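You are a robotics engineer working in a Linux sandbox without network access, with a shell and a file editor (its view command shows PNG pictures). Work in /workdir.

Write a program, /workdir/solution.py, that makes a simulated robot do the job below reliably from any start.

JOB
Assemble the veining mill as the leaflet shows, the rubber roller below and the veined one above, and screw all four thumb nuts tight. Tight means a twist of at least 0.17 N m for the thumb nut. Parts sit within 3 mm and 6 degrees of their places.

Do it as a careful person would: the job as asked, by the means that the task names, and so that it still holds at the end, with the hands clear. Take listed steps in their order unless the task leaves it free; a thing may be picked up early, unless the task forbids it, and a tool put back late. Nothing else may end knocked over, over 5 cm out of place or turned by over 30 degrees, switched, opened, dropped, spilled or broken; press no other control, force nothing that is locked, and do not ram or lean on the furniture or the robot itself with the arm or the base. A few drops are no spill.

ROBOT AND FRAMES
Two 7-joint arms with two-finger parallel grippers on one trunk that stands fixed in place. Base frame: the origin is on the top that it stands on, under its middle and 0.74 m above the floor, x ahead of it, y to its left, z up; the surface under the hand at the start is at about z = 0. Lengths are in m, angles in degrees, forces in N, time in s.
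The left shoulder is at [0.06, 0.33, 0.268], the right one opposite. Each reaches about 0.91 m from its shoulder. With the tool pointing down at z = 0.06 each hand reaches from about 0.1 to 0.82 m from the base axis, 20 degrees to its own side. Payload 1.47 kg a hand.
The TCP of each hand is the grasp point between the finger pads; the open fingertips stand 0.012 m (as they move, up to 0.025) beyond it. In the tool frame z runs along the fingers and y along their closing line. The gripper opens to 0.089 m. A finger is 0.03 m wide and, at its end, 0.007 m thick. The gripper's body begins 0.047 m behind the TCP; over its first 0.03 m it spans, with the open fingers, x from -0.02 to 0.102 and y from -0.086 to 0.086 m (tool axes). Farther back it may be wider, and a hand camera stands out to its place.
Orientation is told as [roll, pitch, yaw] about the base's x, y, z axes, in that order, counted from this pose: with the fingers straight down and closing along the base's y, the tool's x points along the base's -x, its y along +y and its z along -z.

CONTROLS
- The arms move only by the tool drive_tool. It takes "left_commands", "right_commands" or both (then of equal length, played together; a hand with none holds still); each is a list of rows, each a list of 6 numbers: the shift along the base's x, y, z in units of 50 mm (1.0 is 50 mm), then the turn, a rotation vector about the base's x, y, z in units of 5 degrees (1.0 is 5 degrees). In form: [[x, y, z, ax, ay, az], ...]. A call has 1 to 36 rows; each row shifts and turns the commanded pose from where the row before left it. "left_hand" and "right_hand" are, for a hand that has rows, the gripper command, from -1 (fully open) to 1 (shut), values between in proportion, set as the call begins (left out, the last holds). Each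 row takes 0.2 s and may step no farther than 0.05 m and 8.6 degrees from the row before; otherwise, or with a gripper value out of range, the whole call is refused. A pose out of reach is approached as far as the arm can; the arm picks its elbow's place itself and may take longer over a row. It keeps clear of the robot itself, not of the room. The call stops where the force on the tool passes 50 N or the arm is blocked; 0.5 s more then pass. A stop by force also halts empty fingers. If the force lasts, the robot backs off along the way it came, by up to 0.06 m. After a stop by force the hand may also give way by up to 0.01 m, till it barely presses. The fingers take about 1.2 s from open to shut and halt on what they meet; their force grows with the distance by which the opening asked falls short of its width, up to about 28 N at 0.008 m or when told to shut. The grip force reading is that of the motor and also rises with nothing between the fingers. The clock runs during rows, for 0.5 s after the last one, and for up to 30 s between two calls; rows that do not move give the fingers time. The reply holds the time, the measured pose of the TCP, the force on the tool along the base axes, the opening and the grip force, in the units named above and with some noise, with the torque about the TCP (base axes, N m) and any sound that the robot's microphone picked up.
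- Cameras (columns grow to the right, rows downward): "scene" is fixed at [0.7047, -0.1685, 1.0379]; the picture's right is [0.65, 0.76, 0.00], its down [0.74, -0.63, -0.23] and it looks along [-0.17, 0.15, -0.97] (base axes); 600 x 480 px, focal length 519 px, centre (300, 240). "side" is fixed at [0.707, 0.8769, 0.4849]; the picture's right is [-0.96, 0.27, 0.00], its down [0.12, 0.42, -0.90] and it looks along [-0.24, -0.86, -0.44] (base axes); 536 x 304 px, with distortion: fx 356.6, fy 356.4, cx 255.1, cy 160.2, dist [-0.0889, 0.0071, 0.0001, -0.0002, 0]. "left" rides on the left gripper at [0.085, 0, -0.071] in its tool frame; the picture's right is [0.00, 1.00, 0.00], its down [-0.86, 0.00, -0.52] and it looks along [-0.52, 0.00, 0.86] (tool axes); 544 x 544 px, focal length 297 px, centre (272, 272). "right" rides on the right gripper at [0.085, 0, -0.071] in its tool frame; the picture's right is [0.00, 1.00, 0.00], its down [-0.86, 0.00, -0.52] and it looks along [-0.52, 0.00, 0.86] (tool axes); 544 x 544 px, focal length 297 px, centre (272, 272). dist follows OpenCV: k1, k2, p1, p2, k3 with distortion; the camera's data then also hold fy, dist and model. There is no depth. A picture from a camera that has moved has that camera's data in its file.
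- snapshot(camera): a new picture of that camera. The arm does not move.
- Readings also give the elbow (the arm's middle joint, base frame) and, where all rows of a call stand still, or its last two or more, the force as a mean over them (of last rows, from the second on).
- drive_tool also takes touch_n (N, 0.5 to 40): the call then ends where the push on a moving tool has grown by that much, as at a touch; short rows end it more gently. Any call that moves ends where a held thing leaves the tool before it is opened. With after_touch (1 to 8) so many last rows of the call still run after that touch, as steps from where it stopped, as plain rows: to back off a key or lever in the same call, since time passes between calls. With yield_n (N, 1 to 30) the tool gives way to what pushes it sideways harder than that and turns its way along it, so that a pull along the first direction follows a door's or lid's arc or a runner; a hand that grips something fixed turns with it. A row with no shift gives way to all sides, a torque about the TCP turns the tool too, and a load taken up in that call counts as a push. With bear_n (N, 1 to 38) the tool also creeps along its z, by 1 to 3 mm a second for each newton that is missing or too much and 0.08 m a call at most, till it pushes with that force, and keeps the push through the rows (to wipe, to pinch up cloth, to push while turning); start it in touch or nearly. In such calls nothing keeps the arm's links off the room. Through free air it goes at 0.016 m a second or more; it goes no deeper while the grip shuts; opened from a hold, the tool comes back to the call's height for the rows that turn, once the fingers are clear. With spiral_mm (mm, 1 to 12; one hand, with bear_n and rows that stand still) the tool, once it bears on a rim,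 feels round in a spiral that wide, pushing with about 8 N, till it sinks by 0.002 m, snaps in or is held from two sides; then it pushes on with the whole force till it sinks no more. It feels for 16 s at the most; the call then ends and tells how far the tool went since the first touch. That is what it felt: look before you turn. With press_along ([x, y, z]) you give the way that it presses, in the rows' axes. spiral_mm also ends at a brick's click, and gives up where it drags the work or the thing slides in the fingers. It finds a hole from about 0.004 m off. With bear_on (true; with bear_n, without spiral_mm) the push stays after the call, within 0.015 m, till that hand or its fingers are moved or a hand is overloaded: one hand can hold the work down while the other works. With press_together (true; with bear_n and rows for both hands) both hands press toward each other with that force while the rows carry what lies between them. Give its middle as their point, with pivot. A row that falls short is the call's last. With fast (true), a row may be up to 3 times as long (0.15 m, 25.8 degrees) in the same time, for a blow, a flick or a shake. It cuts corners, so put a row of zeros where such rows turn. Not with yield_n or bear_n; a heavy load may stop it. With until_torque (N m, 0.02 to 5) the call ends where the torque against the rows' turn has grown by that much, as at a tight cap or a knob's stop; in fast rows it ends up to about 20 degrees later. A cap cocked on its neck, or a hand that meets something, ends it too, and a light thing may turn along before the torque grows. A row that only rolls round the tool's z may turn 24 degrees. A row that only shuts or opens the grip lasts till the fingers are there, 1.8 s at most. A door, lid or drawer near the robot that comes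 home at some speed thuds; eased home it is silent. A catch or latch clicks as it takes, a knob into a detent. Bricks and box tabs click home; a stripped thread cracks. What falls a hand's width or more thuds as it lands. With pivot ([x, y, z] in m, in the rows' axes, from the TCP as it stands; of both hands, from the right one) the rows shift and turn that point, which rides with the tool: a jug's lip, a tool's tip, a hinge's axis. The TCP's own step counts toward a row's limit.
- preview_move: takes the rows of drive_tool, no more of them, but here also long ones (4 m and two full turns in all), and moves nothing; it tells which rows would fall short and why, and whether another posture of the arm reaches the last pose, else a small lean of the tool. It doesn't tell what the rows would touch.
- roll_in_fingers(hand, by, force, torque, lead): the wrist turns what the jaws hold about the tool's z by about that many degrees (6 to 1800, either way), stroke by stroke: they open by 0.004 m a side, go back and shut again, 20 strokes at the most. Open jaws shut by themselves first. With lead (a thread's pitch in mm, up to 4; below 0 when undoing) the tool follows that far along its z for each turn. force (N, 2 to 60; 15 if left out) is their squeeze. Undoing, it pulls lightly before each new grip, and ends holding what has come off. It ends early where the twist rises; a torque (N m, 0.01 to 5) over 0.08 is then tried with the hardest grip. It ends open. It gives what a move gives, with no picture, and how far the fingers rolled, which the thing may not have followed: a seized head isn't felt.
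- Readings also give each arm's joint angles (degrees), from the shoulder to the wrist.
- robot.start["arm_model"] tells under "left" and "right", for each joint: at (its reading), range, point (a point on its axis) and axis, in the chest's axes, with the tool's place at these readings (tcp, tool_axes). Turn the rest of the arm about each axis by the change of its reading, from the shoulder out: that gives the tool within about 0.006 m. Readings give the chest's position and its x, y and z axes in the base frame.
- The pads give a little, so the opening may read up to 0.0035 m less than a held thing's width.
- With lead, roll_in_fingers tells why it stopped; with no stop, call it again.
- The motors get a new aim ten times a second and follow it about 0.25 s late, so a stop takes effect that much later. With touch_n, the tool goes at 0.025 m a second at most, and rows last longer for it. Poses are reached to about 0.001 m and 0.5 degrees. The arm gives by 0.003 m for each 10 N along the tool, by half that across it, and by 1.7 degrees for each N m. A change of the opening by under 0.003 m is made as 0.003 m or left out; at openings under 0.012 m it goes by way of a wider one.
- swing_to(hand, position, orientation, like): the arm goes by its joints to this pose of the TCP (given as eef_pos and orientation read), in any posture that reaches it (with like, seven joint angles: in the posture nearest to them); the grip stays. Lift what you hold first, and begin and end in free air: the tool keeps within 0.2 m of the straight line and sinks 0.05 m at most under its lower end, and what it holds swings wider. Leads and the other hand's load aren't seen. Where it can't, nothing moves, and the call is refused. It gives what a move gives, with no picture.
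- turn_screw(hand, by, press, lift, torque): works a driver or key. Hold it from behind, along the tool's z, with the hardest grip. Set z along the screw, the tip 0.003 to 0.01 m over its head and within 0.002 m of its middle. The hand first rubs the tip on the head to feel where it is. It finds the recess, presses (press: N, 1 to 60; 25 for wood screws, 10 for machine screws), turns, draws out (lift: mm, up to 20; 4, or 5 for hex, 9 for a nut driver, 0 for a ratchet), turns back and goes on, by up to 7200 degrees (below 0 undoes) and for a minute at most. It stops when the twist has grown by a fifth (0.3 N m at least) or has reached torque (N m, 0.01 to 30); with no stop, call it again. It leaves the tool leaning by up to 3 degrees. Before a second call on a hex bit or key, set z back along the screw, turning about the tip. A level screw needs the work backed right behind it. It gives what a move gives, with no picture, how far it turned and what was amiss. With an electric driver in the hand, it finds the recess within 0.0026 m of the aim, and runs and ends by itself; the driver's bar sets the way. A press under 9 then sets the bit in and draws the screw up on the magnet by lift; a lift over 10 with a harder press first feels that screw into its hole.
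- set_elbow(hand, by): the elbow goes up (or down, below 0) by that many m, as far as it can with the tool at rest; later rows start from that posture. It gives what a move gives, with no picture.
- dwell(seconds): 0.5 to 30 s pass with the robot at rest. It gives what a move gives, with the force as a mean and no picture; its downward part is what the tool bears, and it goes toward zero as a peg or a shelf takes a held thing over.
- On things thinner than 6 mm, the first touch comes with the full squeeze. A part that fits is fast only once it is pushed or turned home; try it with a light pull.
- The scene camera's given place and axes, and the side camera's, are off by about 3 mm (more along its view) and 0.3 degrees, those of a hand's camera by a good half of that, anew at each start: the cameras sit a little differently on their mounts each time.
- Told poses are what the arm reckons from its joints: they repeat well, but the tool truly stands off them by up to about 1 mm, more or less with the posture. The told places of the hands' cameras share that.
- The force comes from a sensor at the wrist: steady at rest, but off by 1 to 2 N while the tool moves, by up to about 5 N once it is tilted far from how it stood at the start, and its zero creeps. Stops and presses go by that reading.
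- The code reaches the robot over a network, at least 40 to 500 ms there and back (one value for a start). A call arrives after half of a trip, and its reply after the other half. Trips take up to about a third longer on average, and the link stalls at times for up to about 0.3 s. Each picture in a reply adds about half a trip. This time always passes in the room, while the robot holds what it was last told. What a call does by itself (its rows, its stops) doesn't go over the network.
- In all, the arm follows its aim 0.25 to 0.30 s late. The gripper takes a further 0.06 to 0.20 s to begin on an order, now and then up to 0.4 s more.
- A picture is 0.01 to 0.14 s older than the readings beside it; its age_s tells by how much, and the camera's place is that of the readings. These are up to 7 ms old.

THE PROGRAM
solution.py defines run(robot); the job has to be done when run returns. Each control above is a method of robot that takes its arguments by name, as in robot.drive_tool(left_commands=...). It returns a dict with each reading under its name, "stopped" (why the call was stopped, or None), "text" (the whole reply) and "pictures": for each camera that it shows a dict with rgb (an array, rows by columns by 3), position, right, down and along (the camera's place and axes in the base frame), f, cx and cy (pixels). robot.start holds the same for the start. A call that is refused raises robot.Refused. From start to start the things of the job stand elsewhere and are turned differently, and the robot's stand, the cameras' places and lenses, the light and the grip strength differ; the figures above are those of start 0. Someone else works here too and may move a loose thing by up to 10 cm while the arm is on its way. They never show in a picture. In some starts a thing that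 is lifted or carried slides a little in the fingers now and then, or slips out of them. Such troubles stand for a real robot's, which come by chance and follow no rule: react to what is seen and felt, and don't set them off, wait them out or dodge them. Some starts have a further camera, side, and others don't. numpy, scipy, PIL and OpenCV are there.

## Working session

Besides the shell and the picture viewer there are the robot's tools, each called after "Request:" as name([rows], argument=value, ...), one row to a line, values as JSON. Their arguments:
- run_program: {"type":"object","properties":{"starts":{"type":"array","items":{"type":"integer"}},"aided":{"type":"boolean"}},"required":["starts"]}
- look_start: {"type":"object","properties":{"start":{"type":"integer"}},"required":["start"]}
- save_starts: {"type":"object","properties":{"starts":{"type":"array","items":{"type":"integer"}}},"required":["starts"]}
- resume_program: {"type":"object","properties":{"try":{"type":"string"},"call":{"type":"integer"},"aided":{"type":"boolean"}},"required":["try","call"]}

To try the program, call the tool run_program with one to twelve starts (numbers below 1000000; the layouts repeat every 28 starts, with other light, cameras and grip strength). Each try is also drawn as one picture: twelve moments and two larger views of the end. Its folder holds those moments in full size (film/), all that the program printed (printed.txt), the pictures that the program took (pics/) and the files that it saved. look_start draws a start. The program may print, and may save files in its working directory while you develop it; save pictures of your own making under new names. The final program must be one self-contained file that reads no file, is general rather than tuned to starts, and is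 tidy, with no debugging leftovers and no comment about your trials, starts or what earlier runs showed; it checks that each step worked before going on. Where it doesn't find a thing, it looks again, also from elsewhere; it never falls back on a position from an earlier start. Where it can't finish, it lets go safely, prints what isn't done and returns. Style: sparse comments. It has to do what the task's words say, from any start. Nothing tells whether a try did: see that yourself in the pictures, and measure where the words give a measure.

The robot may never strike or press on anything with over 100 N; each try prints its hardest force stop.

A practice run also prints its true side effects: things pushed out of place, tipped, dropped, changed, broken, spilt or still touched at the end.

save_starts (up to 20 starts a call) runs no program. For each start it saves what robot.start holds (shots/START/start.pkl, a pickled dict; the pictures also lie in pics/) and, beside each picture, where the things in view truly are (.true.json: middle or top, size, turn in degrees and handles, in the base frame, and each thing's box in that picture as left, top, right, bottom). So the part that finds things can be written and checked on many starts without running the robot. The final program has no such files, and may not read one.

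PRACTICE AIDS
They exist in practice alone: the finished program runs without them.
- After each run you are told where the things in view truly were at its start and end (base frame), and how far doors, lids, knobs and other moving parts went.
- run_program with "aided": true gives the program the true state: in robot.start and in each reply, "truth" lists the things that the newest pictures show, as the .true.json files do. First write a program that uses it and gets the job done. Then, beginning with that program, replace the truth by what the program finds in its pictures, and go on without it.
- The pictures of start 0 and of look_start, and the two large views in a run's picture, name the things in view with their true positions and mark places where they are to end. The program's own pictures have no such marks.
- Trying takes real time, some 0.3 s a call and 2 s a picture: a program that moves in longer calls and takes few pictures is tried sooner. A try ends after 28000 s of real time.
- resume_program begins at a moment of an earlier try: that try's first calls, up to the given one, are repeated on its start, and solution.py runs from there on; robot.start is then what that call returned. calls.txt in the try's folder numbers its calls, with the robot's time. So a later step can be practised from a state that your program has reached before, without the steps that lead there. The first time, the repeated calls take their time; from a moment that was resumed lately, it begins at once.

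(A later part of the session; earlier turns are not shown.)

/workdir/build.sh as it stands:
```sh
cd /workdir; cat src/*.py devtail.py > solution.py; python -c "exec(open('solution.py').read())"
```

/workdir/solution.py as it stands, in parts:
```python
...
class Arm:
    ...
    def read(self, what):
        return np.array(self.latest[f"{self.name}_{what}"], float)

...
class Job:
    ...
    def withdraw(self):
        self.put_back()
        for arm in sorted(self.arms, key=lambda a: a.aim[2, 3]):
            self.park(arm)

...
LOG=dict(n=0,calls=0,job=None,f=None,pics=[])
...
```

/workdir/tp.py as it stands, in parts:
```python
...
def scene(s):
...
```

Request:
run_program(starts=[57,58,59,60,61,63,66,67,68,70,71,72], aided=true)

```text
start 57: the program ran to its end; ended at 308 s after 160 calls; force stops 0; side effects: none; picture: runs/021_start57/film.png
truly, at the start (base frame, m): feed plate middle [0.626, -0.137, 0.036], turned -63.0 degrees; bottom bearing middle [0.619, 0.334, 0.022], turned -180.0 degrees; middle bearing middle [0.523, 0.379, 0.03], turned 65.0 degrees; top bearing middle [0.346, 0.434, 0.017], turned -150.0 degrees; spring pad middle [0.382, 0.352, 0.015], turned -80.0 degrees; yoke bar middle [0.518, 0.048, 0.014], turned 172.0 degrees; feed plate middle [0.355, 0.265, 0.036], turned 115.0 degrees; bottom bearing middle [0.278, 0.266, 0.02], turned 136.0 degrees; middle bearing middle [0.275, 0.339, 0.026], turned 67.0 degrees; top bearing middle [0.611, 0.219, 0.02], turned 171.0 degrees; spring pad middle [0.451, 0.339, 0.015], turned 101.0 degrees; yoke bar middle [0.298, 0.437, 0.012], turned -12.0 degrees; rubber roller middle [0.535, -0.245, 0.033], turned 90.0 degrees; veined roller middle [0.373, -0.304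, 0.033], turned 99.0 degrees; thumb nut middle [0.455, 0.444, 0.012], turned 176.0 degrees; thumb nut middle [0.645, 0.038, 0.009], turned 35.0 degrees
truly, at the end (base frame, m): feed plate middle [0.626, -0.137, 0.036], turned -63.0 degrees; bottom bearing middle [0.619, 0.334, 0.022], turned -180.0 degrees; middle bearing middle [0.523, 0.379, 0.03], turned 65.0 degrees; top bearing middle [0.346, 0.434, 0.017], turned -150.0 degrees; spring pad middle [0.382, 0.352, 0.015], turned -80.0 degrees; yoke bar middle [0.518, 0.048, 0.014], turned 172.0 degrees; feed plate middle [0.355, 0.265, 0.036], turned 115.0 degrees; bottom bearing middle [0.278, 0.266, 0.02], turned 136.0 degrees; middle bearing middle [0.275, 0.339, 0.026], turned 67.0 degrees; top bearing middle [0.611, 0.219, 0.02], turned 171.0 degrees; spring pad middle [0.451, 0.339, 0.015], turned 101.0 degrees; yoke bar middle [0.298, 0.437, 0.012], turned -12.0 degrees; rubber roller middle [0.535, -0.245, 0.033], turned 90.0 degrees; veined roller middle [0.373, -0.304, 0.033], turned 99.0 degrees; thumb nut middle [0.455, 0.444, 0.012], turned 176.0 degrees; thumb nut middle [0.645, 0.038, 0.009], turned 35.0 degrees
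missing []

start 58: the program ran to its end; ended at 160 s after 103 calls; force stops 0; side effects: none; picture: runs/021_start58/film.png
truly, at the start (base frame, m): feed plate middle [0.348, -0.243, 0.036], turned 167.0 degrees; bottom bearing middle [0.508, 0.289, 0.022], turned -68.0 degrees; middle bearing middle [0.429, 0.209, 0.03], turned -109.0 degrees; top bearing middle [0.431, 0.16, 0.02], turned -119.0 degrees; spring pad middle [0.626, 0.248, 0.015], turned -42.0 degrees; yoke bar middle [0.336, 0.182, 0.014], turned 5.0 degrees; feed plate middle [0.611, 0.063, 0.036], turned -133.0 degrees; bottom bearing middle [0.584, 0.296, 0.022], turned 111.0 degrees; middle bearing middle [0.404, 0.267, 0.03], turned -173.0 degrees; top bearing middle [0.298, 0.389, 0.02], turned -117.0 degrees; spring pad middle [0.515, 0.42, 0.015], turned -92.0 degrees; yoke bar middle [0.6, 0.41, 0.014], turned -86.0 degrees; rubber roller middle [0.579, -0.164, 0.029], turned 119.0 degrees; veined roller middle [0.46, -0.321, 0.029], turned -92.0 degrees; thumb nut middle [0.324, 0.269, 0.017], turned -152.0 degrees; thumb nut middle [0.356, 0.444, 0.012], turned -179.0 degrees
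truly, at the end (base frame, m): feed plate middle [0.348, -0.243, 0.036], turned 167.0 degrees; bottom bearing middle [0.508, 0.289, 0.022], turned -68.0 degrees; middle bearing middle [0.429, 0.209, 0.03], turned -109.0 degrees; top bearing middle [0.431, 0.16, 0.02], turned -119.0 degrees; spring pad middle [0.626, 0.248, 0.015], turned -42.0 degrees; yoke bar middle [0.336, 0.182, 0.014], turned 5.0 degrees; feed plate middle [0.611, 0.063, 0.036], turned -133.0 degrees; bottom bearing middle [0.584, 0.296, 0.022], turned 111.0 degrees; middle bearing middle [0.404, 0.267, 0.03], turned -173.0 degrees; top bearing middle [0.298, 0.389, 0.02], turned -117.0 degrees; spring pad middle [0.515, 0.42, 0.015], turned -92.0 degrees; yoke bar middle [0.6, 0.41, 0.014], turned -86.0 degrees; rubber roller middle [0.587, -0.16, 0.029], turned 119.0 degrees; veined roller middle [0.463, -0.321, 0.029], turned -91.0 degrees; thumb nut middle [0.324, 0.269, 0.017], turned -152.0 degrees; thumb nut middle [0.356, 0.444, 0.012], turned -179.0 degrees
missing []

start 59: the program ran to its end; ended at 207 s after 103 calls; force stops 0; side effects: none; picture: runs/021_start59/film.png
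truly, at the start (base frame, m): feed plate middle [0.411, -0.114, 0.036], turned -24.0 degrees; bottom bearing middle [0.606, 0.391, 0.022], turned -27.0 degrees; middle bearing middle [0.524, 0.15, 0.03], turned -138.0 degrees; top bearing middle [0.634, 0.203, 0.02], turned -27.0 degrees; spring pad middle [0.497, 0.32, 0.015], turned 43.0 degrees; yoke bar middle [0.305, 0.296, 0.014], turned -73.0 degrees; feed plate middle [0.536, 0.392, 0.036], turned -49.0 degrees; bottom bearing middle [0.412, 0.388, 0.022], turned 36.0 degrees; middle bearing middle [0.537, 0.052, 0.03], turned -1.0 degrees; top bearing middle [0.399, 0.161, 0.02], turned -54.0 degrees; spring pad middle [0.445, 0.445, 0.008], turned 12.0 degrees; yoke bar middle [0.322, 0.403, 0.014], turned -30.0 degrees; rubber roller middle [0.594, -0.243, 0.029], turned 67.0 degrees; veined roller middle [0.428, -0.261, 0.033], turned 136.0 degrees; thumb nut middle [0.331, 0.174, 0.017], turned 51.0 degrees; thumb nut middle [0.451, 0.331, 0.017], turned -121.0 degrees
truly, at the end (base frame, m): feed plate middle [0.411, -0.114, 0.036], turned -24.0 degrees; bottom bearing middle [0.606, 0.391, 0.022], turned -27.0 degrees; middle bearing middle [0.524, 0.15, 0.03], turned -138.0 degrees; top bearing middle [0.634, 0.203, 0.02], turned -27.0 degrees; spring pad middle [0.497, 0.32, 0.015], turned 43.0 degrees; yoke bar middle [0.305, 0.296, 0.014], turned -73.0 degrees; feed plate middle [0.536, 0.392, 0.036], turned -49.0 degrees; bottom bearing middle [0.412, 0.388, 0.022], turned 36.0 degrees; middle bearing middle [0.537, 0.052, 0.03], turned -1.0 degrees; top bearing middle [0.399, 0.161, 0.02], turned -54.0 degrees; spring pad middle [0.445, 0.445, 0.008], turned 12.0 degrees; yoke bar middle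 [0.322, 0.403, 0.014], turned -30.0 degrees; rubber roller middle [0.594, -0.243, 0.029], turned 67.0 degrees; veined roller middle [0.428, -0.261, 0.033], turned 136.0 degrees; thumb nut middle [0.331, 0.174, 0.017], turned 51.0 degrees; thumb nut middle [0.451, 0.331, 0.017], turned -121.0 degrees
missing [('yoke bar', 1)]

start 60: the program ran to its end; ended at 180 s after 114 calls; force stops 0; side effects: none; picture: runs/021_start60/film.png
truly, at the start (base frame, m): feed plate middle [0.566, 0.196, 0.036], turned -76.0 degrees; bottom bearing middle [0.516, 0.323, 0.022], turned 93.0 degrees; middle bearing middle [0.639, 0.289, 0.026], turned -103.0 degrees; top bearing middle [0.431, 0.236, 0.02], turned -92.0 degrees; spring pad middle [0.625, 0.166, 0.015], turned 99.0 degrees; yoke bar middle [0.317, 0.265, 0.014], turned -73.0 degrees; feed plate middle [0.599, -0.103, 0.036], turned -155.0 degrees; bottom bearing middle [0.35, 0.385, 0.022], turned 137.0 degrees; middle bearing middle [0.326, 0.198, 0.03], turned 117.0 degrees; top bearing middle [0.536, 0.444, 0.015], turned -88.0 degrees; spring pad middle [0.269, 0.379, 0.008], turned 165.0 degrees; yoke bar middle [0.398, 0.424, 0.014], turned 4.0 degrees; rubber roller middle [0.592, -0.304, 0.029], turned -67.0 degrees; veined roller middle [0.453, -0.166, 0.033], turned 90.0 degrees; thumb nut middle [0.356, 0.327, 0.017], turned 83.0 degrees; thumb nut middle [0.627, 0.392, 0.017], turned 106.0 degrees
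truly, at the end (base frame, m): feed plate middle [0.566, 0.196, 0.036], turned -76.0 degrees; bottom bearing middle [0.516, 0.323, 0.022], turned 93.0 degrees; middle bearing middle [0.639, 0.289, 0.026], turned -103.0 degrees; top bearing middle [0.431, 0.236, 0.02], turned -92.0 degrees; spring pad middle [0.625, 0.166, 0.015], turned 99.0 degrees; yoke bar middle [0.317, 0.265, 0.014], turned -73.0 degrees; feed plate middle [0.599, -0.103, 0.036], turned -155.0 degrees; bottom bearing middle [0.35, 0.385, 0.022], turned 137.0 degrees; middle bearing middle [0.326, 0.198, 0.03], turned 117.0 degrees; top bearing middle [0.536, 0.444, 0.015], turned -88.0 degrees; spring pad middle [0.269, 0.379, 0.008], turned 165.0 degrees; yoke bar middle [0.398, 0.424, 0.014], turned 4.0 degrees; rubber roller middle [0.592, -0.304, 0.029], turned -67.0 degrees; veined roller middle [0.453, -0.166, 0.033], turned 90.0 degrees; thumb nut middle [0.356, 0.327, 0.017], turned 83.0 degrees; thumb nut middle [0.627, 0.392, 0.017], turned 106.0 degrees
missing []

start 61: the program ran to its end; ended at 237 s after 147 calls; force stops 0; side effects: none; picture: runs/021_start61/film.png
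truly, at the start (base frame, m): feed plate middle [0.561, -0.141, 0.036], turned -82.0 degrees; bottom bearing middle [0.624, 0.237, 0.022], turned 145.0 degrees; middle bearing middle [0.523, 0.045, 0.03], turned 176.0 degrees; top bearing middle [0.641, 0.324, 0.019], turned 47.0 degrees; spring pad middle [0.328, 0.025, 0.015], turned 159.0 degrees; yoke bar middle [0.422, 0.241, 0.014], turned 126.0 degrees; feed plate middle [0.439, -0.121, 0.036], turned -44.0 degrees; bottom bearing middle [0.632, 0.051, 0.022], turned 53.0 degrees; middle bearing middle [0.35, 0.29, 0.03], turned 153.0 degrees; top bearing middle [0.391, 0.16, 0.02], turned 14.0 degrees; spring pad middle [0.364, 0.439, 0.01], turned 11.0 degrees; yoke bar middle [0.627, 0.401, 0.014], turned -26.0 degrees; rubber roller middle [0.337, -0.161, 0.029], turned -83.0 degrees; veined roller middle [0.525, -0.25, 0.033], turned 19.0 degrees; thumb nut middle [0.496, 0.428, 0.017], turned -2.0 degrees; thumb nut middle [0.36, 0.363, 0.017], turned 167.0 degrees
truly, at the end (base frame, m): feed plate middle [0.561, -0.141, 0.036], turned -82.0 degrees; bottom bearing middle [0.624, 0.237, 0.022], turned 145.0 degrees; middle bearing middle [0.523, 0.045, 0.03], turned 176.0 degrees; top bearing middle [0.641, 0.324, 0.019], turned 47.0 degrees; spring pad middle [0.328, 0.025, 0.015], turned 159.0 degrees; yoke bar middle [0.422, 0.241, 0.014], turned 126.0 degrees; feed plate middle [0.439, -0.121, 0.036], turned -44.0 degrees; bottom bearing middle [0.632, 0.051, 0.022], turned 53.0 degrees; middle bearing middle [0.35, 0.29, 0.03], turned 153.0 degrees; top bearing middle [0.391, 0.16, 0.02], turned 14.0 degrees; spring pad middle [0.364, 0.439, 0.01], turned 11.0 degrees; yoke bar middle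 [0.627, 0.401, 0.014], turned -26.0 degrees; rubber roller middle [0.346, -0.16, 0.029], turned -83.0 degrees; veined roller middle [0.526, -0.252, 0.033], turned 19.0 degrees; thumb nut middle [0.496, 0.428, 0.017], turned -2.0 degrees; thumb nut middle [0.36, 0.363, 0.017], turned 167.0 degrees
missing []

start 63: the program ran to its end; ended at 193 s after 116 calls; force stops 0; side effects: mill leaflet is still touched; picture: runs/021_start63/film.png
truly, at the start (base frame, m): feed plate middle [0.626, -0.023, 0.036], turned 104.0 degrees; bottom bearing middle [0.59, -0.123, 0.022], turned -52.0 degrees; middle bearing middle [0.535, -0.021, 0.03], turned 117.0 degrees; top bearing middle [0.579, 0.265, 0.02], turned -17.0 degrees; spring pad middle [0.31, 0.023, 0.015], turned -18.0 degrees; yoke bar middle [0.448, 0.376, 0.014], turned 178.0 degrees; feed plate middle [0.6, 0.063, 0.036], turned 167.0 degrees; bottom bearing middle [0.336, 0.239, 0.022], turned -53.0 degrees; middle bearing middle [0.547, 0.13, 0.03], turned -9.0 degrees; top bearing middle [0.486, 0.379, 0.02], turned -179.0 degrees; spring pad middle [0.632, 0.326, 0.015], turned 47.0 degrees; yoke bar middle [0.386, 0.441, 0.009], turned 37.0 degrees; rubber roller middle [0.486, -0.324, 0.029], turned -87.0 degrees; veined roller middle [0.415, -0.234, 0.043], turned 90.0 degrees; thumb nut middle [0.517, 0.187, 0.017], turned -138.0 degrees; thumb nut middle [0.448, 0.187, 0.017], turned -58.0 degrees
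truly, at the end (base frame, m): feed plate middle [0.626, -0.023, 0.036], turned 104.0 degrees; bottom bearing middle [0.59, -0.123, 0.022], turned -52.0 degrees; middle bearing middle [0.535, -0.021, 0.03], turned 117.0 degrees; top bearing middle [0.579, 0.265, 0.02], turned -17.0 degrees; spring pad middle [0.31, 0.023, 0.015], turned -18.0 degrees; yoke bar middle [0.448, 0.376, 0.014], turned 178.0 degrees; feed plate middle [0.6, 0.063, 0.036], turned 167.0 degrees; bottom bearing middle [0.336, 0.239, 0.022], turned -53.0 degrees; middle bearing middle [0.547, 0.13, 0.03], turned -9.0 degrees; top bearing middle [0.486, 0.379, 0.02], turned -179.0 degrees; spring pad middle [0.632, 0.326, 0.015], turned 47.0 degrees; yoke bar middle [0.386, 0.441, 0.009], turned 37.0 degrees; rubber roller middle [0.495, -0.324, 0.029], turned -87.0 degrees; veined roller middle [0.415, -0.234, 0.043], turned 90.0 degrees; thumb nut middle [0.517, 0.187, 0.017], turned -138.0 degrees; thumb nut middle [0.448, 0.187, 0.017], turned -58.0 degrees
missing []

start 66: the program ran to its end; ended at 149 s after 92 calls; force stops 0; side effects: mill leaflet is still touched; picture: runs/021_start66/film.png
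truly, at the start (base frame, m): feed plate middle [0.613, -0.138, 0.036], turned -109.0 degrees; bottom bearing middle [0.521, 0.191, 0.022], turned -143.0 degrees; middle bearing middle [0.316, 0.046, 0.03], turned 3.0 degrees; top bearing middle [0.583, 0.317, 0.02], turned 180.0 degrees; spring pad middle [0.452, 0.186, 0.015], turned -163.0 degrees; yoke bar middle [0.386, 0.174, 0.014], turned 147.0 degrees; feed plate middle [0.575, 0.075, 0.036], turned 90.0 degrees; bottom bearing middle [0.632, -0.018, 0.022], turned -2.0 degrees; middle bearing middle [0.608, 0.418, 0.03], turned 133.0 degrees; top bearing middle [0.274, 0.362, 0.017], turned 26.0 degrees; spring pad middle [0.63, 0.356, 0.015], turned -126.0 degrees; yoke bar middle [0.544, 0.414, 0.014], turned 42.0 degrees; rubber roller middle [0.572, -0.255, 0.029], turned -147.0 degrees; veined roller middle [0.415, -0.234, 0.043], turned 90.0 degrees; thumb nut middle [0.196, 0.448, 0.008], turned -3.0 degrees; thumb nut middle [0.534, 0.348, 0.017], turned -135.0 degrees
truly, at the end (base frame, m): feed plate middle [0.613, -0.138, 0.036], turned -109.0 degrees; bottom bearing middle [0.521, 0.191, 0.022], turned -143.0 degrees; middle bearing middle [0.316, 0.046, 0.03], turned 3.0 degrees; top bearing middle [0.583, 0.317, 0.02], turned 180.0 degrees; spring pad middle [0.452, 0.186, 0.015], turned -163.0 degrees; yoke bar middle [0.386, 0.174, 0.014], turned 147.0 degrees; feed plate middle [0.575, 0.075, 0.036], turned 90.0 degrees; bottom bearing middle [0.632, -0.018, 0.022], turned -2.0 degrees; middle bearing middle [0.608, 0.418, 0.03], turned 133.0 degrees; top bearing middle [0.274, 0.362, 0.017], turned 26.0 degrees; spring pad middle [0.63, 0.356, 0.015], turned -126.0 degrees;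 yoke bar middle [0.544, 0.414, 0.014], turned 42.0 degrees; rubber roller middle [0.574, -0.258, 0.029], turned -148.0 degrees; veined roller middle [0.415, -0.234, 0.043], turned 90.0 degrees; thumb nut middle [0.196, 0.448, 0.008], turned -3.0 degrees; thumb nut middle [0.534, 0.348, 0.017], turned -135.0 degrees
missing []

start 67: the program ran to its end; ended at 176 s after 103 calls; force stops 0; side effects: mill leaflet is still touched; picture: runs/021_start67/film.png
truly, at the start (base frame, m): feed plate middle [0.55, -0.047, 0.036], turned 90.0 degrees; bottom bearing middle [0.633, 0.377, 0.022], turned -50.0 degrees; middle bearing middle [0.595, -0.144, 0.03], turned 22.0 degrees; top bearing middle [0.465, 0.242, 0.02], turned 110.0 degrees; spring pad middle [0.314, 0.094, 0.015], turned 131.0 degrees; yoke bar middle [0.506, 0.437, 0.011], turned 100.0 degrees; feed plate middle [0.61, 0.103, 0.036], turned 53.0 degrees; bottom bearing middle [0.34, 0.168, 0.022], turned -107.0 degrees; middle bearing middle [0.394, 0.243, 0.03], turned -65.0 degrees; top bearing middle [0.439, 0.36, 0.02], turned 172.0 degrees; spring pad middle [0.49, 0.159, 0.015], turned 132.0 degrees; yoke bar middle [0.284, 0.408, 0.013], turned 44.0 degrees; rubber roller middle [0.566, -0.267, 0.029], turned -169.0 degrees; veined roller middle [0.382, -0.28, 0.033], turned 56.0 degrees; thumb nut middle [0.525, 0.299, 0.017], turned -175.0 degrees; thumb nut middle [0.407, 0.182, 0.017], turned 22.0 degrees
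truly, at the end (base frame, m): feed plate middle [0.55, -0.047, 0.036], turned 90.0 degrees; bottom bearing middle [0.633, 0.377, 0.022], turned -50.0 degrees; middle bearing middle [0.595, -0.144, 0.03], turned 22.0 degrees; top bearing middle [0.465, 0.242, 0.02], turned 110.0 degrees; spring pad middle [0.314, 0.094, 0.015], turned 131.0 degrees; yoke bar middle [0.506, 0.437, 0.01], turned 100.0 degrees; feed plate middle [0.61, 0.103, 0.036], turned 53.0 degrees; bottom bearing middle [0.34, 0.168, 0.022], turned -107.0 degrees; middle bearing middle [0.394, 0.243, 0.03], turned -65.0 degrees; top bearing middle [0.439, 0.36, 0.02], turned 172.0 degrees; spring pad middle [0.49, 0.159, 0.015], turned 132.0 degrees; yoke bar middle [0.284, 0.408, 0.013], turned 44.0 degrees; rubber roller middle [0.566, -0.267, 0.029], turned -169.0 degrees; veined roller middle [0.382, -0.28, 0.033], turned 56.0 degrees; thumb nut middle [0.525, 0.299, 0.017], turned -175.0 degrees; thumb nut middle [0.407, 0.182, 0.017], turned 22.0 degrees
missing []

start 68: the program ran to its end; ended at 218 s after 116 calls; force stops 0; side effects: mill leaflet is still touched; picture: runs/021_start68/film.png
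truly, at the start (base frame, m): feed plate middle [0.549, -0.02, 0.036], turned -166.0 degrees; bottom bearing middle [0.568, 0.275, 0.022], turned -160.0 degrees; middle bearing middle [0.433, 0.371, 0.03], turned 1.0 degrees; top bearing middle [0.55, 0.153, 0.02], turned 24.0 degrees; spring pad middle [0.623, 0.259, 0.015], turned -139.0 degrees; yoke bar middle [0.461, 0.155, 0.014], turned 167.0 degrees; feed plate middle [0.622, 0.12, 0.036], turned -109.0 degrees; bottom bearing middle [0.504, 0.227, 0.022], turned -50.0 degrees; middle bearing middle [0.342, 0.187, 0.03], turned 138.0 degrees; top bearing middle [0.284, 0.28, 0.017], turned -106.0 degrees; spring pad middle [0.629, 0.211, 0.015], turned 51.0 degrees; yoke bar middle [0.299, 0.373, 0.014], turned 162.0 degrees; rubber roller middle [0.582, -0.13, 0.029], turned 160.0 degrees; veined roller middle [0.415, -0.234, 0.043], turned 90.0 degrees; thumb nut middle [0.404, 0.439, 0.011], turned -73.0 degrees; thumb nut middle [0.423, 0.271, 0.017], turned -124.0 degrees
truly, at the end (base frame, m): feed plate middle [0.549, -0.02, 0.036], turned -166.0 degrees; bottom bearing middle [0.568, 0.275, 0.022], turned -160.0 degrees; middle bearing middle [0.433, 0.371, 0.03], turned 1.0 degrees; top bearing middle [0.55, 0.153, 0.02], turned 24.0 degrees; spring pad middle [0.623, 0.259, 0.015], turned -139.0 degrees; yoke bar middle [0.461, 0.155, 0.014], turned 167.0 degrees; feed plate middle [0.622, 0.12, 0.036], turned -109.0 degrees; bottom bearing middle [0.504, 0.227, 0.022], turned -50.0 degrees; middle bearing middle [0.342, 0.187, 0.03], turned 138.0 degrees; top bearing middle [0.284, 0.28, 0.017], turned -106.0 degrees; spring pad middle [0.629, 0.211, 0.015], turned 51.0 degrees; yoke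 bar middle [0.299, 0.373, 0.014], turned 162.0 degrees; rubber roller middle [0.585, -0.121, 0.029], turned 160.0 degrees; veined roller middle [0.415, -0.234, 0.043], turned 90.0 degrees; thumb nut middle [0.404, 0.439, 0.011], turned -73.0 degrees; thumb nut middle [0.423, 0.271, 0.017], turned -124.0 degrees
missing []

start 70: the program ran to its end; ended at 210 s after 114 calls; force stops 0; side effects: mill leaflet is still touched; picture: runs/021_start70/film.png
truly, at the start (base frame, m): feed plate middle [0.376, -0.168, 0.036], turned 94.0 degrees; bottom bearing middle [0.398, 0.19, 0.022], turned -11.0 degrees; middle bearing middle [0.616, 0.114, 0.03], turned 87.0 degrees; top bearing middle [0.322, -0.105, 0.02], turned -157.0 degrees; spring pad middle [0.575, 0.245, 0.015], turned -137.0 degrees; yoke bar middle [0.349, 0.317, 0.014], turned 111.0 degrees; feed plate middle [0.634, -0.036, 0.036], turned -93.0 degrees; bottom bearing middle [0.324, 0.136, 0.022], turned -127.0 degrees; middle bearing middle [0.454, 0.249, 0.03], turned 144.0 degrees; top bearing middle [0.559, 0.432, 0.017], turned 21.0 degrees; spring pad middle [0.531, 0.204, 0.015], turned 93.0 degrees; yoke bar middle [0.572, 0.163, 0.014], turned -86.0 degrees; rubber roller middle [0.609, -0.161, 0.029], turned -60.0 degrees; veined roller middle [0.377, -0.255, 0.033], turned -175.0 degrees; thumb nut middle [0.428, 0.344, 0.017], turned 169.0 degrees; thumb nut middle [0.48, 0.427, 0.017], turned 93.0 degrees
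truly, at the end (base frame, m): feed plate middle [0.376, -0.168, 0.036], turned 94.0 degrees; bottom bearing middle [0.398, 0.19, 0.022], turned -11.0 degrees; middle bearing middle [0.616, 0.114, 0.03], turned 87.0 degrees; top bearing middle [0.322, -0.105, 0.02], turned -157.0 degrees; spring pad middle [0.575, 0.245, 0.015], turned -137.0 degrees; yoke bar middle [0.349, 0.317, 0.014], turned 111.0 degrees; feed plate middle [0.634, -0.036, 0.036], turned -93.0 degrees; bottom bearing middle [0.324, 0.136, 0.022], turned -127.0 degrees; middle bearing middle [0.454, 0.249, 0.03], turned 144.0 degrees; top bearing middle [0.559, 0.432, 0.017], turned 21.0 degrees; spring pad middle [0.531, 0.204, 0.015], turned 93.0 degrees; yoke bar middle [0.572, 0.163, 0.014], turned -86.0 degrees; rubber roller middle [0.609, -0.161, 0.029], turned -60.0 degrees; veined roller middle [0.377, -0.255, 0.033], turned -175.0 degrees; thumb nut middle [0.428, 0.344, 0.017], turned 169.0 degrees; thumb nut middle [0.48, 0.427, 0.017], turned 93.0 degrees
missing []

start 71: the program ran to its end; ended at 208 s after 114 calls; force stops 0; side effects: none; picture: runs/021_start71/film.png
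truly, at the start (base frame, m): feed plate middle [0.62, -0.18, 0.036], turned 87.0 degrees; bottom bearing middle [0.619, 0.338, 0.022], turned 146.0 degrees; middle bearing middle [0.44, -0.105, 0.03], turned -94.0 degrees; top bearing middle [0.626, 0.216, 0.02], turned 169.0 degrees; spring pad middle [0.311, -0.112, 0.015], turned -11.0 degrees; yoke bar middle [0.606, 0.27, 0.014], turned -113.0 degrees; feed plate middle [0.543, 0.071, 0.036], turned -152.0 degrees; bottom bearing middle [0.326, 0.42, 0.022], turned 27.0 degrees; middle bearing middle [0.277, 0.355, 0.026], turned -131.0 degrees; top bearing middle [0.404, 0.435, 0.017], turned -22.0 degrees; spring pad middle [0.487, 0.134, 0.015], turned -34.0 degrees; yoke bar middle [0.514, 0.438, 0.01], turned 78.0 degrees; rubber roller middle [0.535, -0.245, 0.033], turned 90.0 degrees; veined roller middle [0.386, -0.224, 0.033], turned -12.0 degrees; thumb nut middle [0.375, 0.152, 0.017], turned -128.0 degrees; thumb nut middle [0.491, 0.346, 0.017], turned 128.0 degrees
truly, at the end (base frame, m): feed plate middle [0.62, -0.18, 0.036], turned 87.0 degrees; bottom bearing middle [0.619, 0.338, 0.022], turned 146.0 degrees; middle bearing middle [0.44, -0.105, 0.03], turned -94.0 degrees; top bearing middle [0.626, 0.216, 0.02], turned 169.0 degrees; spring pad middle [0.311, -0.112, 0.015], turned -11.0 degrees; yoke bar middle [0.606, 0.27, 0.014], turned -113.0 degrees; feed plate middle [0.543, 0.071, 0.036], turned -152.0 degrees; bottom bearing middle [0.326, 0.42, 0.022], turned 27.0 degrees; middle bearing middle [0.277, 0.355, 0.026], turned -131.0 degrees; top bearing middle [0.404, 0.435, 0.017], turned -22.0 degrees; spring pad middle [0.487, 0.134, 0.015], turned -34.0 degrees; yoke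 bar middle [0.514, 0.438, 0.01], turned 78.0 degrees; rubber roller middle [0.535, -0.245, 0.033], turned 90.0 degrees; veined roller middle [0.386, -0.222, 0.033], turned -12.0 degrees; thumb nut middle [0.375, 0.152, 0.017], turned -128.0 degrees; thumb nut middle [0.491, 0.346, 0.017], turned 128.0 degrees
missing []

start 72: the program ran to its end; ended at 225 s after 125 calls; force stops 0; side effects: none; picture: runs/021_start72/film.png
truly, at the start (base frame, m): feed plate middle [0.55, -0.116, 0.036], turned 88.0 degrees; bottom bearing middle [0.605, 0.17, 0.022], turned -156.0 degrees; middle bearing middle [0.493, 0.433, 0.026], turned 1.0 degrees; top bearing middle [0.319, -0.041, 0.02], turned 3.0 degrees; spring pad middle [0.449, 0.35, 0.015], turned -142.0 degrees; yoke bar middle [0.365, 0.356, 0.014], turned 24.0 degrees; feed plate middle [0.611, -0.112, 0.036], turned 97.0 degrees; bottom bearing middle [0.642, 0.082, 0.02], turned 113.0 degrees; middle bearing middle [0.275, 0.334, 0.027], turned -134.0 degrees; top bearing middle [0.555, 0.29, 0.02], turned -40.0 degrees; spring pad middle [0.52, 0.119, 0.015], turned -90.0 degrees; yoke bar middle [0.61, 0.424, 0.014], turned -126.0 degrees; rubber roller middle [0.608, -0.366, 0.029], turned 23.0 degrees; veined roller middle [0.36, -0.261, 0.033], turned -159.0 degrees; thumb nut middle [0.557, 0.155, 0.017], turned -74.0 degrees; thumb nut middle [0.477, 0.282, 0.017], turned -167.0 degrees
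truly, at the end (base frame, m): feed plate middle [0.55, -0.116, 0.036], turned 88.0 degrees; bottom bearing middle [0.605, 0.17, 0.022], turned -156.0 degrees; middle bearing middle [0.493, 0.433, 0.026], turned 2.0 degrees; top bearing middle [0.319, -0.041, 0.02], turned 3.0 degrees; spring pad middle [0.449, 0.35, 0.015], turned -142.0 degrees; yoke bar middle [0.365, 0.356, 0.014], turned 24.0 degrees; feed plate middle [0.611, -0.112, 0.036], turned 97.0 degrees; bottom bearing middle [0.642, 0.082, 0.02], turned 113.0 degrees; middle bearing middle [0.275, 0.334, 0.027], turned -134.0 degrees; top bearing middle [0.555, 0.29, 0.02], turned -40.0 degrees; spring pad middle [0.52, 0.119, 0.015], turned -90.0 degrees; yoke bar middle [0.61, 0.424, 0.014], turned -126.0 degrees; rubber roller middle [0.608, -0.366, 0.029], turned 23.0 degrees; veined roller middle [0.36, -0.261, 0.033], turned -159.0 degrees; thumb nut middle [0.557, 0.155, 0.017], turned -74.0 degrees; thumb nut middle [0.477, 0.282, 0.017], turned -167.0 degrees
missing []
```

```bash
cd /workdir && ls runs/021_start66/film; for s in 63 66 67 68 70 59; do echo "## $s"; grep -E "inspect|trouble|STOP" runs/021_start$s/log.txt | cut -c1-150; done
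```

```text
00_0s.png
01_7s.png
02_21s.png
03_32s.png
04_44s.png
05_55s.png
06_61s.png
07_73s.png
08_85s.png
09_96s.png
10_139s.png
11_149s.png
## 63
  93  151.8 inspect rubber roller [ 0.4856 -0.3241  0.0289] 0 0.42 
 105  173.7 inspect thumb nut [0.5357 0.4391 0.0108] 43 0.7 
 116  192.6 inspect yoke bar [0.3863 0.4411 0.0084] 90 0.55 
## 66
  92  148.4 inspect top bearing [0.2742 0.3619 0.0166] 21 0.55 
## 67
  92  154.8 inspect yoke bar [0.5065 0.4372 0.0106] 29 0.56 
 103  176.0 inspect yoke bar [0.2841 0.4076 0.0123] 19 0.49 
## 68
  94  171.7 inspect top bearing [0.2841 0.2811 0.0161] 21 0.4 
 105  196.9 inspect thumb nut [0.4037 0.4394 0.0108] 45 0.59 
 116  217.1 inspect yoke bar [0.2992 0.3735 0.0139] 3 0.43 
## 70
  92  164.3 inspect top bearing [0.5589 0.4318 0.0157] 22 0.59 
 103  188.7 inspect thumb nut [0.48   0.4268 0.0163] 1 0.67 
 114  209.1 inspect thumb nut [0.4144 0.4381 0.0122] 59 0.58 
## 59
  92  184.1 inspect spring pad [0.4455 0.4451 0.0084] 89 0.73 
 103  205.9 inspect bottom bearing [0.6063 0.3905 0.0222] 0 0.52 
```

View /workdir/runs/021_start66/film.png

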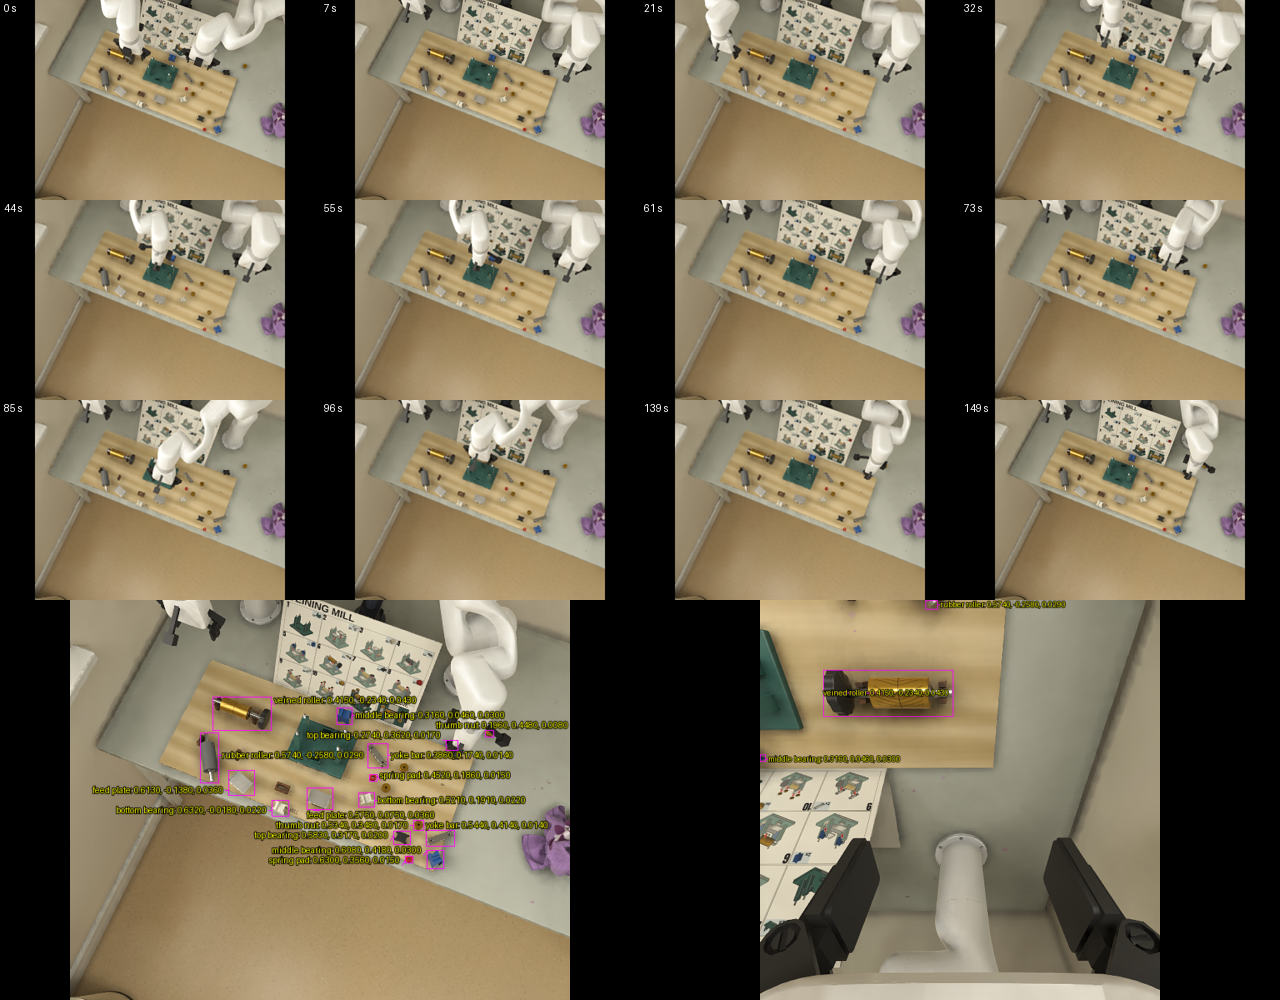

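```bash
cd /workdir && python - <<'E'
import cv2,glob,numpy as np
ims=[]
for s in (63,66,67,68,70,58,59,71):
    im=cv2.imread(sorted(glob.glob(f'runs/021_start{s}/film/*'))[-1]); print(im.shape)
    h,w=im.shape[:2]; c=im[:h//2,w//4:w*7//8].copy(); c=cv2.resize(c,(480,int(480*c.shape[0]/c.shape[1]))); cv2.putText(c,str(s),(5,20),0,0.7,(0,0,255),2); ims.append(c)
cv2.imwrite('v/a.png',np.vstack([np.hstack(ims[i:i+2]) for i in range(0,8,2)]))
E
for s in 57 58 59 60 61 71 72; do echo "## $s $(grep -E 'inspect' runs/021_start$s/log.txt | tail -1| cut -c1-150)"; done; ls runs/021_start66/pics | tail -3
```

```text
(400, 640, 3)
(400, 640, 3)
(400, 640, 3)
(400, 640, 3)
(400, 640, 3)
(400, 640, 3)
(400, 640, 3)
(400, 640, 3)
## 57  160  306.9 inspect yoke bar [0.2972 0.4371 0.012 ] 12 0.48 
## 58  103  159.4 inspect yoke bar [0.3358 0.1822 0.0132] 2 0.6 
## 59  103  205.9 inspect bottom bearing [0.6063 0.3905 0.0222] 0 0.52 
## 60  114  180.3 inspect top bearing [0.5367 0.4436 0.0148] 24 0.7 
## 61  147  237.2 inspect yoke bar [0.628  0.4016 0.0139] 9 0.43 
## 71  114  207.3 inspect yoke bar [0.5143 0.4381 0.0105] 24 0.5 
## 72  125  224.5 inspect yoke bar [0.6102 0.4238 0.0133] 2 0.51 
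107_left.png
111_left.json
111_left.png
```

View /workdir/v/a.png

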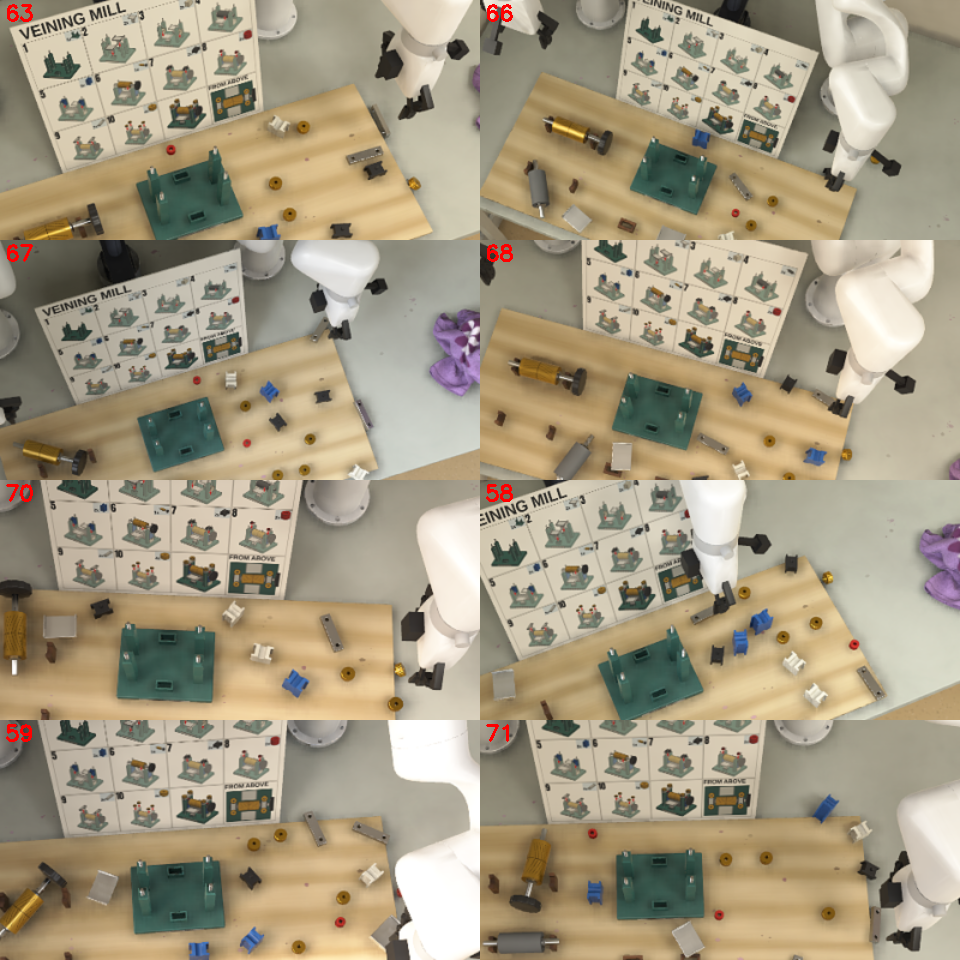

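```bash
cd /workdir && sh build.sh && cat >> solution.py <<'E'
def main(robot):
    job=LOG['job']=Job(robot)
    job.withdraw()
    for a in job.arms: print(a.name,a.read('joint angles'),a.read('elbow'),a.shoulder)
E
python - <<'E'
import cv2,glob,numpy as np
ims=[]
for s in (66,68,67,63):
    f=sorted(glob.glob(f'/workdir/runs/021_start{s}/pics/*scene.png'))[-1]; print(f)
    im=cv2.imread(f); cv2.putText(im,str(s),(5,20),0,0.7,(0,0,255),2); ims.append(cv2.resize(im,(640,512)))
cv2.imwrite('/workdir/v/a.png',np.vstack([np.hstack(ims[i:i+2]) for i in range(0,4,2)]))
E
```

```text
/workdir/runs/021_start66/pics/004_scene.png
/workdir/runs/021_start68/pics/004_scene.png
/workdir/runs/021_start67/pics/004_scene.png
/workdir/runs/021_start63/pics/004_scene.png
```

Request:
run_program(starts=[63,66], aided=true)

```text
start 63: the program ran to its end; ended at 7 s after 2 calls; force stops 0; side effects: none; picture: runs/022_start63/film.png
truly, at the start (base frame, m): feed plate middle [0.626, -0.023, 0.036], turned 104.0 degrees; bottom bearing middle [0.59, -0.123, 0.022], turned -52.0 degrees; middle bearing middle [0.535, -0.021, 0.03], turned 117.0 degrees; top bearing middle [0.579, 0.265, 0.02], turned -17.0 degrees; spring pad middle [0.31, 0.023, 0.015], turned -18.0 degrees; yoke bar middle [0.448, 0.376, 0.014], turned 178.0 degrees; feed plate middle [0.6, 0.063, 0.036], turned 167.0 degrees; bottom bearing middle [0.336, 0.239, 0.022], turned -53.0 degrees; middle bearing middle [0.547, 0.13, 0.03], turned -9.0 degrees; top bearing middle [0.486, 0.379, 0.02], turned -179.0 degrees; spring pad middle [0.632, 0.326, 0.015], turned 47.0 degrees; yoke bar middle [0.386, 0.441, 0.009], turned 37.0 degrees; rubber roller middle [0.486, -0.324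, 0.029], turned -87.0 degrees; veined roller middle [0.415, -0.234, 0.043], turned 90.0 degrees; thumb nut middle [0.517, 0.187, 0.017], turned -138.0 degrees; thumb nut middle [0.448, 0.187, 0.017], turned -58.0 degrees
truly, at the end (base frame, m): feed plate middle [0.626, -0.023, 0.036], turned 104.0 degrees; bottom bearing middle [0.59, -0.123, 0.022], turned -52.0 degrees; middle bearing middle [0.535, -0.021, 0.03], turned 117.0 degrees; top bearing middle [0.579, 0.265, 0.02], turned -17.0 degrees; spring pad middle [0.31, 0.023, 0.015], turned -18.0 degrees; yoke bar middle [0.448, 0.376, 0.014], turned 178.0 degrees; feed plate middle [0.6, 0.063, 0.036], turned 167.0 degrees; bottom bearing middle [0.336, 0.239, 0.022], turned -53.0 degrees; middle bearing middle [0.547, 0.13, 0.03], turned -9.0 degrees; top bearing middle [0.486, 0.379, 0.02], turned -179.0 degrees; spring pad middle [0.632, 0.326, 0.015], turned 47.0 degrees; yoke bar middle [0.386, 0.441, 0.009], turned 37.0 degrees; rubber roller middle [0.486, -0.324, 0.029], turned -87.0 degrees; veined roller middle [0.415, -0.234, 0.043], turned 90.0 degrees; thumb nut middle [0.517, 0.187, 0.017], turned -138.0 degrees; thumb nut middle [0.448, 0.187, 0.017], turned -58.0 degrees
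left [-14.7 -32.9  -0.6 131.7  -0.3  81.2 -15.3] [-0.052   0.3011  0.5419] [0.06   0.3302 0.268 ]
right [  1.  -35.4  -0.8 133.3  -0.3  82.    0.6] [-0.067  -0.3331  0.537 ] [ 0.06   -0.3298  0.268 ]

start 66: the program ran to its end; ended at 7 s after 2 calls; force stops 0; side effects: none; picture: runs/022_start66/film.png
truly, at the start (base frame, m): feed plate middle [0.613, -0.138, 0.036], turned -109.0 degrees; bottom bearing middle [0.521, 0.191, 0.022], turned -143.0 degrees; middle bearing middle [0.316, 0.046, 0.03], turned 3.0 degrees; top bearing middle [0.583, 0.317, 0.02], turned 180.0 degrees; spring pad middle [0.452, 0.186, 0.015], turned -163.0 degrees; yoke bar middle [0.386, 0.174, 0.014], turned 147.0 degrees; feed plate middle [0.575, 0.075, 0.036], turned 90.0 degrees; bottom bearing middle [0.632, -0.018, 0.022], turned -2.0 degrees; middle bearing middle [0.608, 0.418, 0.03], turned 133.0 degrees; top bearing middle [0.274, 0.362, 0.017], turned 26.0 degrees; spring pad middle [0.63, 0.356, 0.015], turned -126.0 degrees; yoke bar middle [0.544, 0.414, 0.014], turned 42.0 degrees; rubber roller middle [0.572, -0.255, 0.029], turned -147.0 degrees; veined roller middle [0.415, -0.234, 0.043], turned 90.0 degrees; thumb nut middle [0.196, 0.448, 0.008], turned -3.0 degrees; thumb nut middle [0.534, 0.348, 0.017], turned -135.0 degrees
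truly, at the end (base frame, m): feed plate middle [0.613, -0.138, 0.036], turned -109.0 degrees; bottom bearing middle [0.521, 0.191, 0.022], turned -143.0 degrees; middle bearing middle [0.316, 0.046, 0.03], turned 3.0 degrees; top bearing middle [0.583, 0.317, 0.02], turned 180.0 degrees; spring pad middle [0.452, 0.186, 0.015], turned -163.0 degrees; yoke bar middle [0.386, 0.174, 0.014], turned 147.0 degrees; feed plate middle [0.575, 0.075, 0.036], turned 90.0 degrees; bottom bearing middle [0.632, -0.018, 0.022], turned -2.0 degrees; middle bearing middle [0.608, 0.418, 0.03], turned 133.0 degrees; top bearing middle [0.274, 0.362, 0.017], turned 26.0 degrees; spring pad middle [0.63, 0.356, 0.015], turned -126.0 degrees; yoke bar middle [0.544, 0.414, 0.014], turned 42.0 degrees; rubber roller middle [0.572, -0.255, 0.029], turned -147.0 degrees; veined roller middle [0.415, -0.234, 0.043], turned 90.0 degrees; thumb nut middle [0.196, 0.448, 0.008], turned -3.0 degrees; thumb nut middle [0.534, 0.348, 0.017], turned -135.0 degrees
left [-14.5 -32.7  -0.5 131.4  -0.4  81.5 -15. ] [-0.0509  0.3021  0.543 ] [0.06   0.3297 0.2681]
right [  0.  -35.2   0.  133.2   0.   82.   -0.1] [-0.0661 -0.3299  0.538 ] [ 0.06   -0.3303  0.2681]
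```

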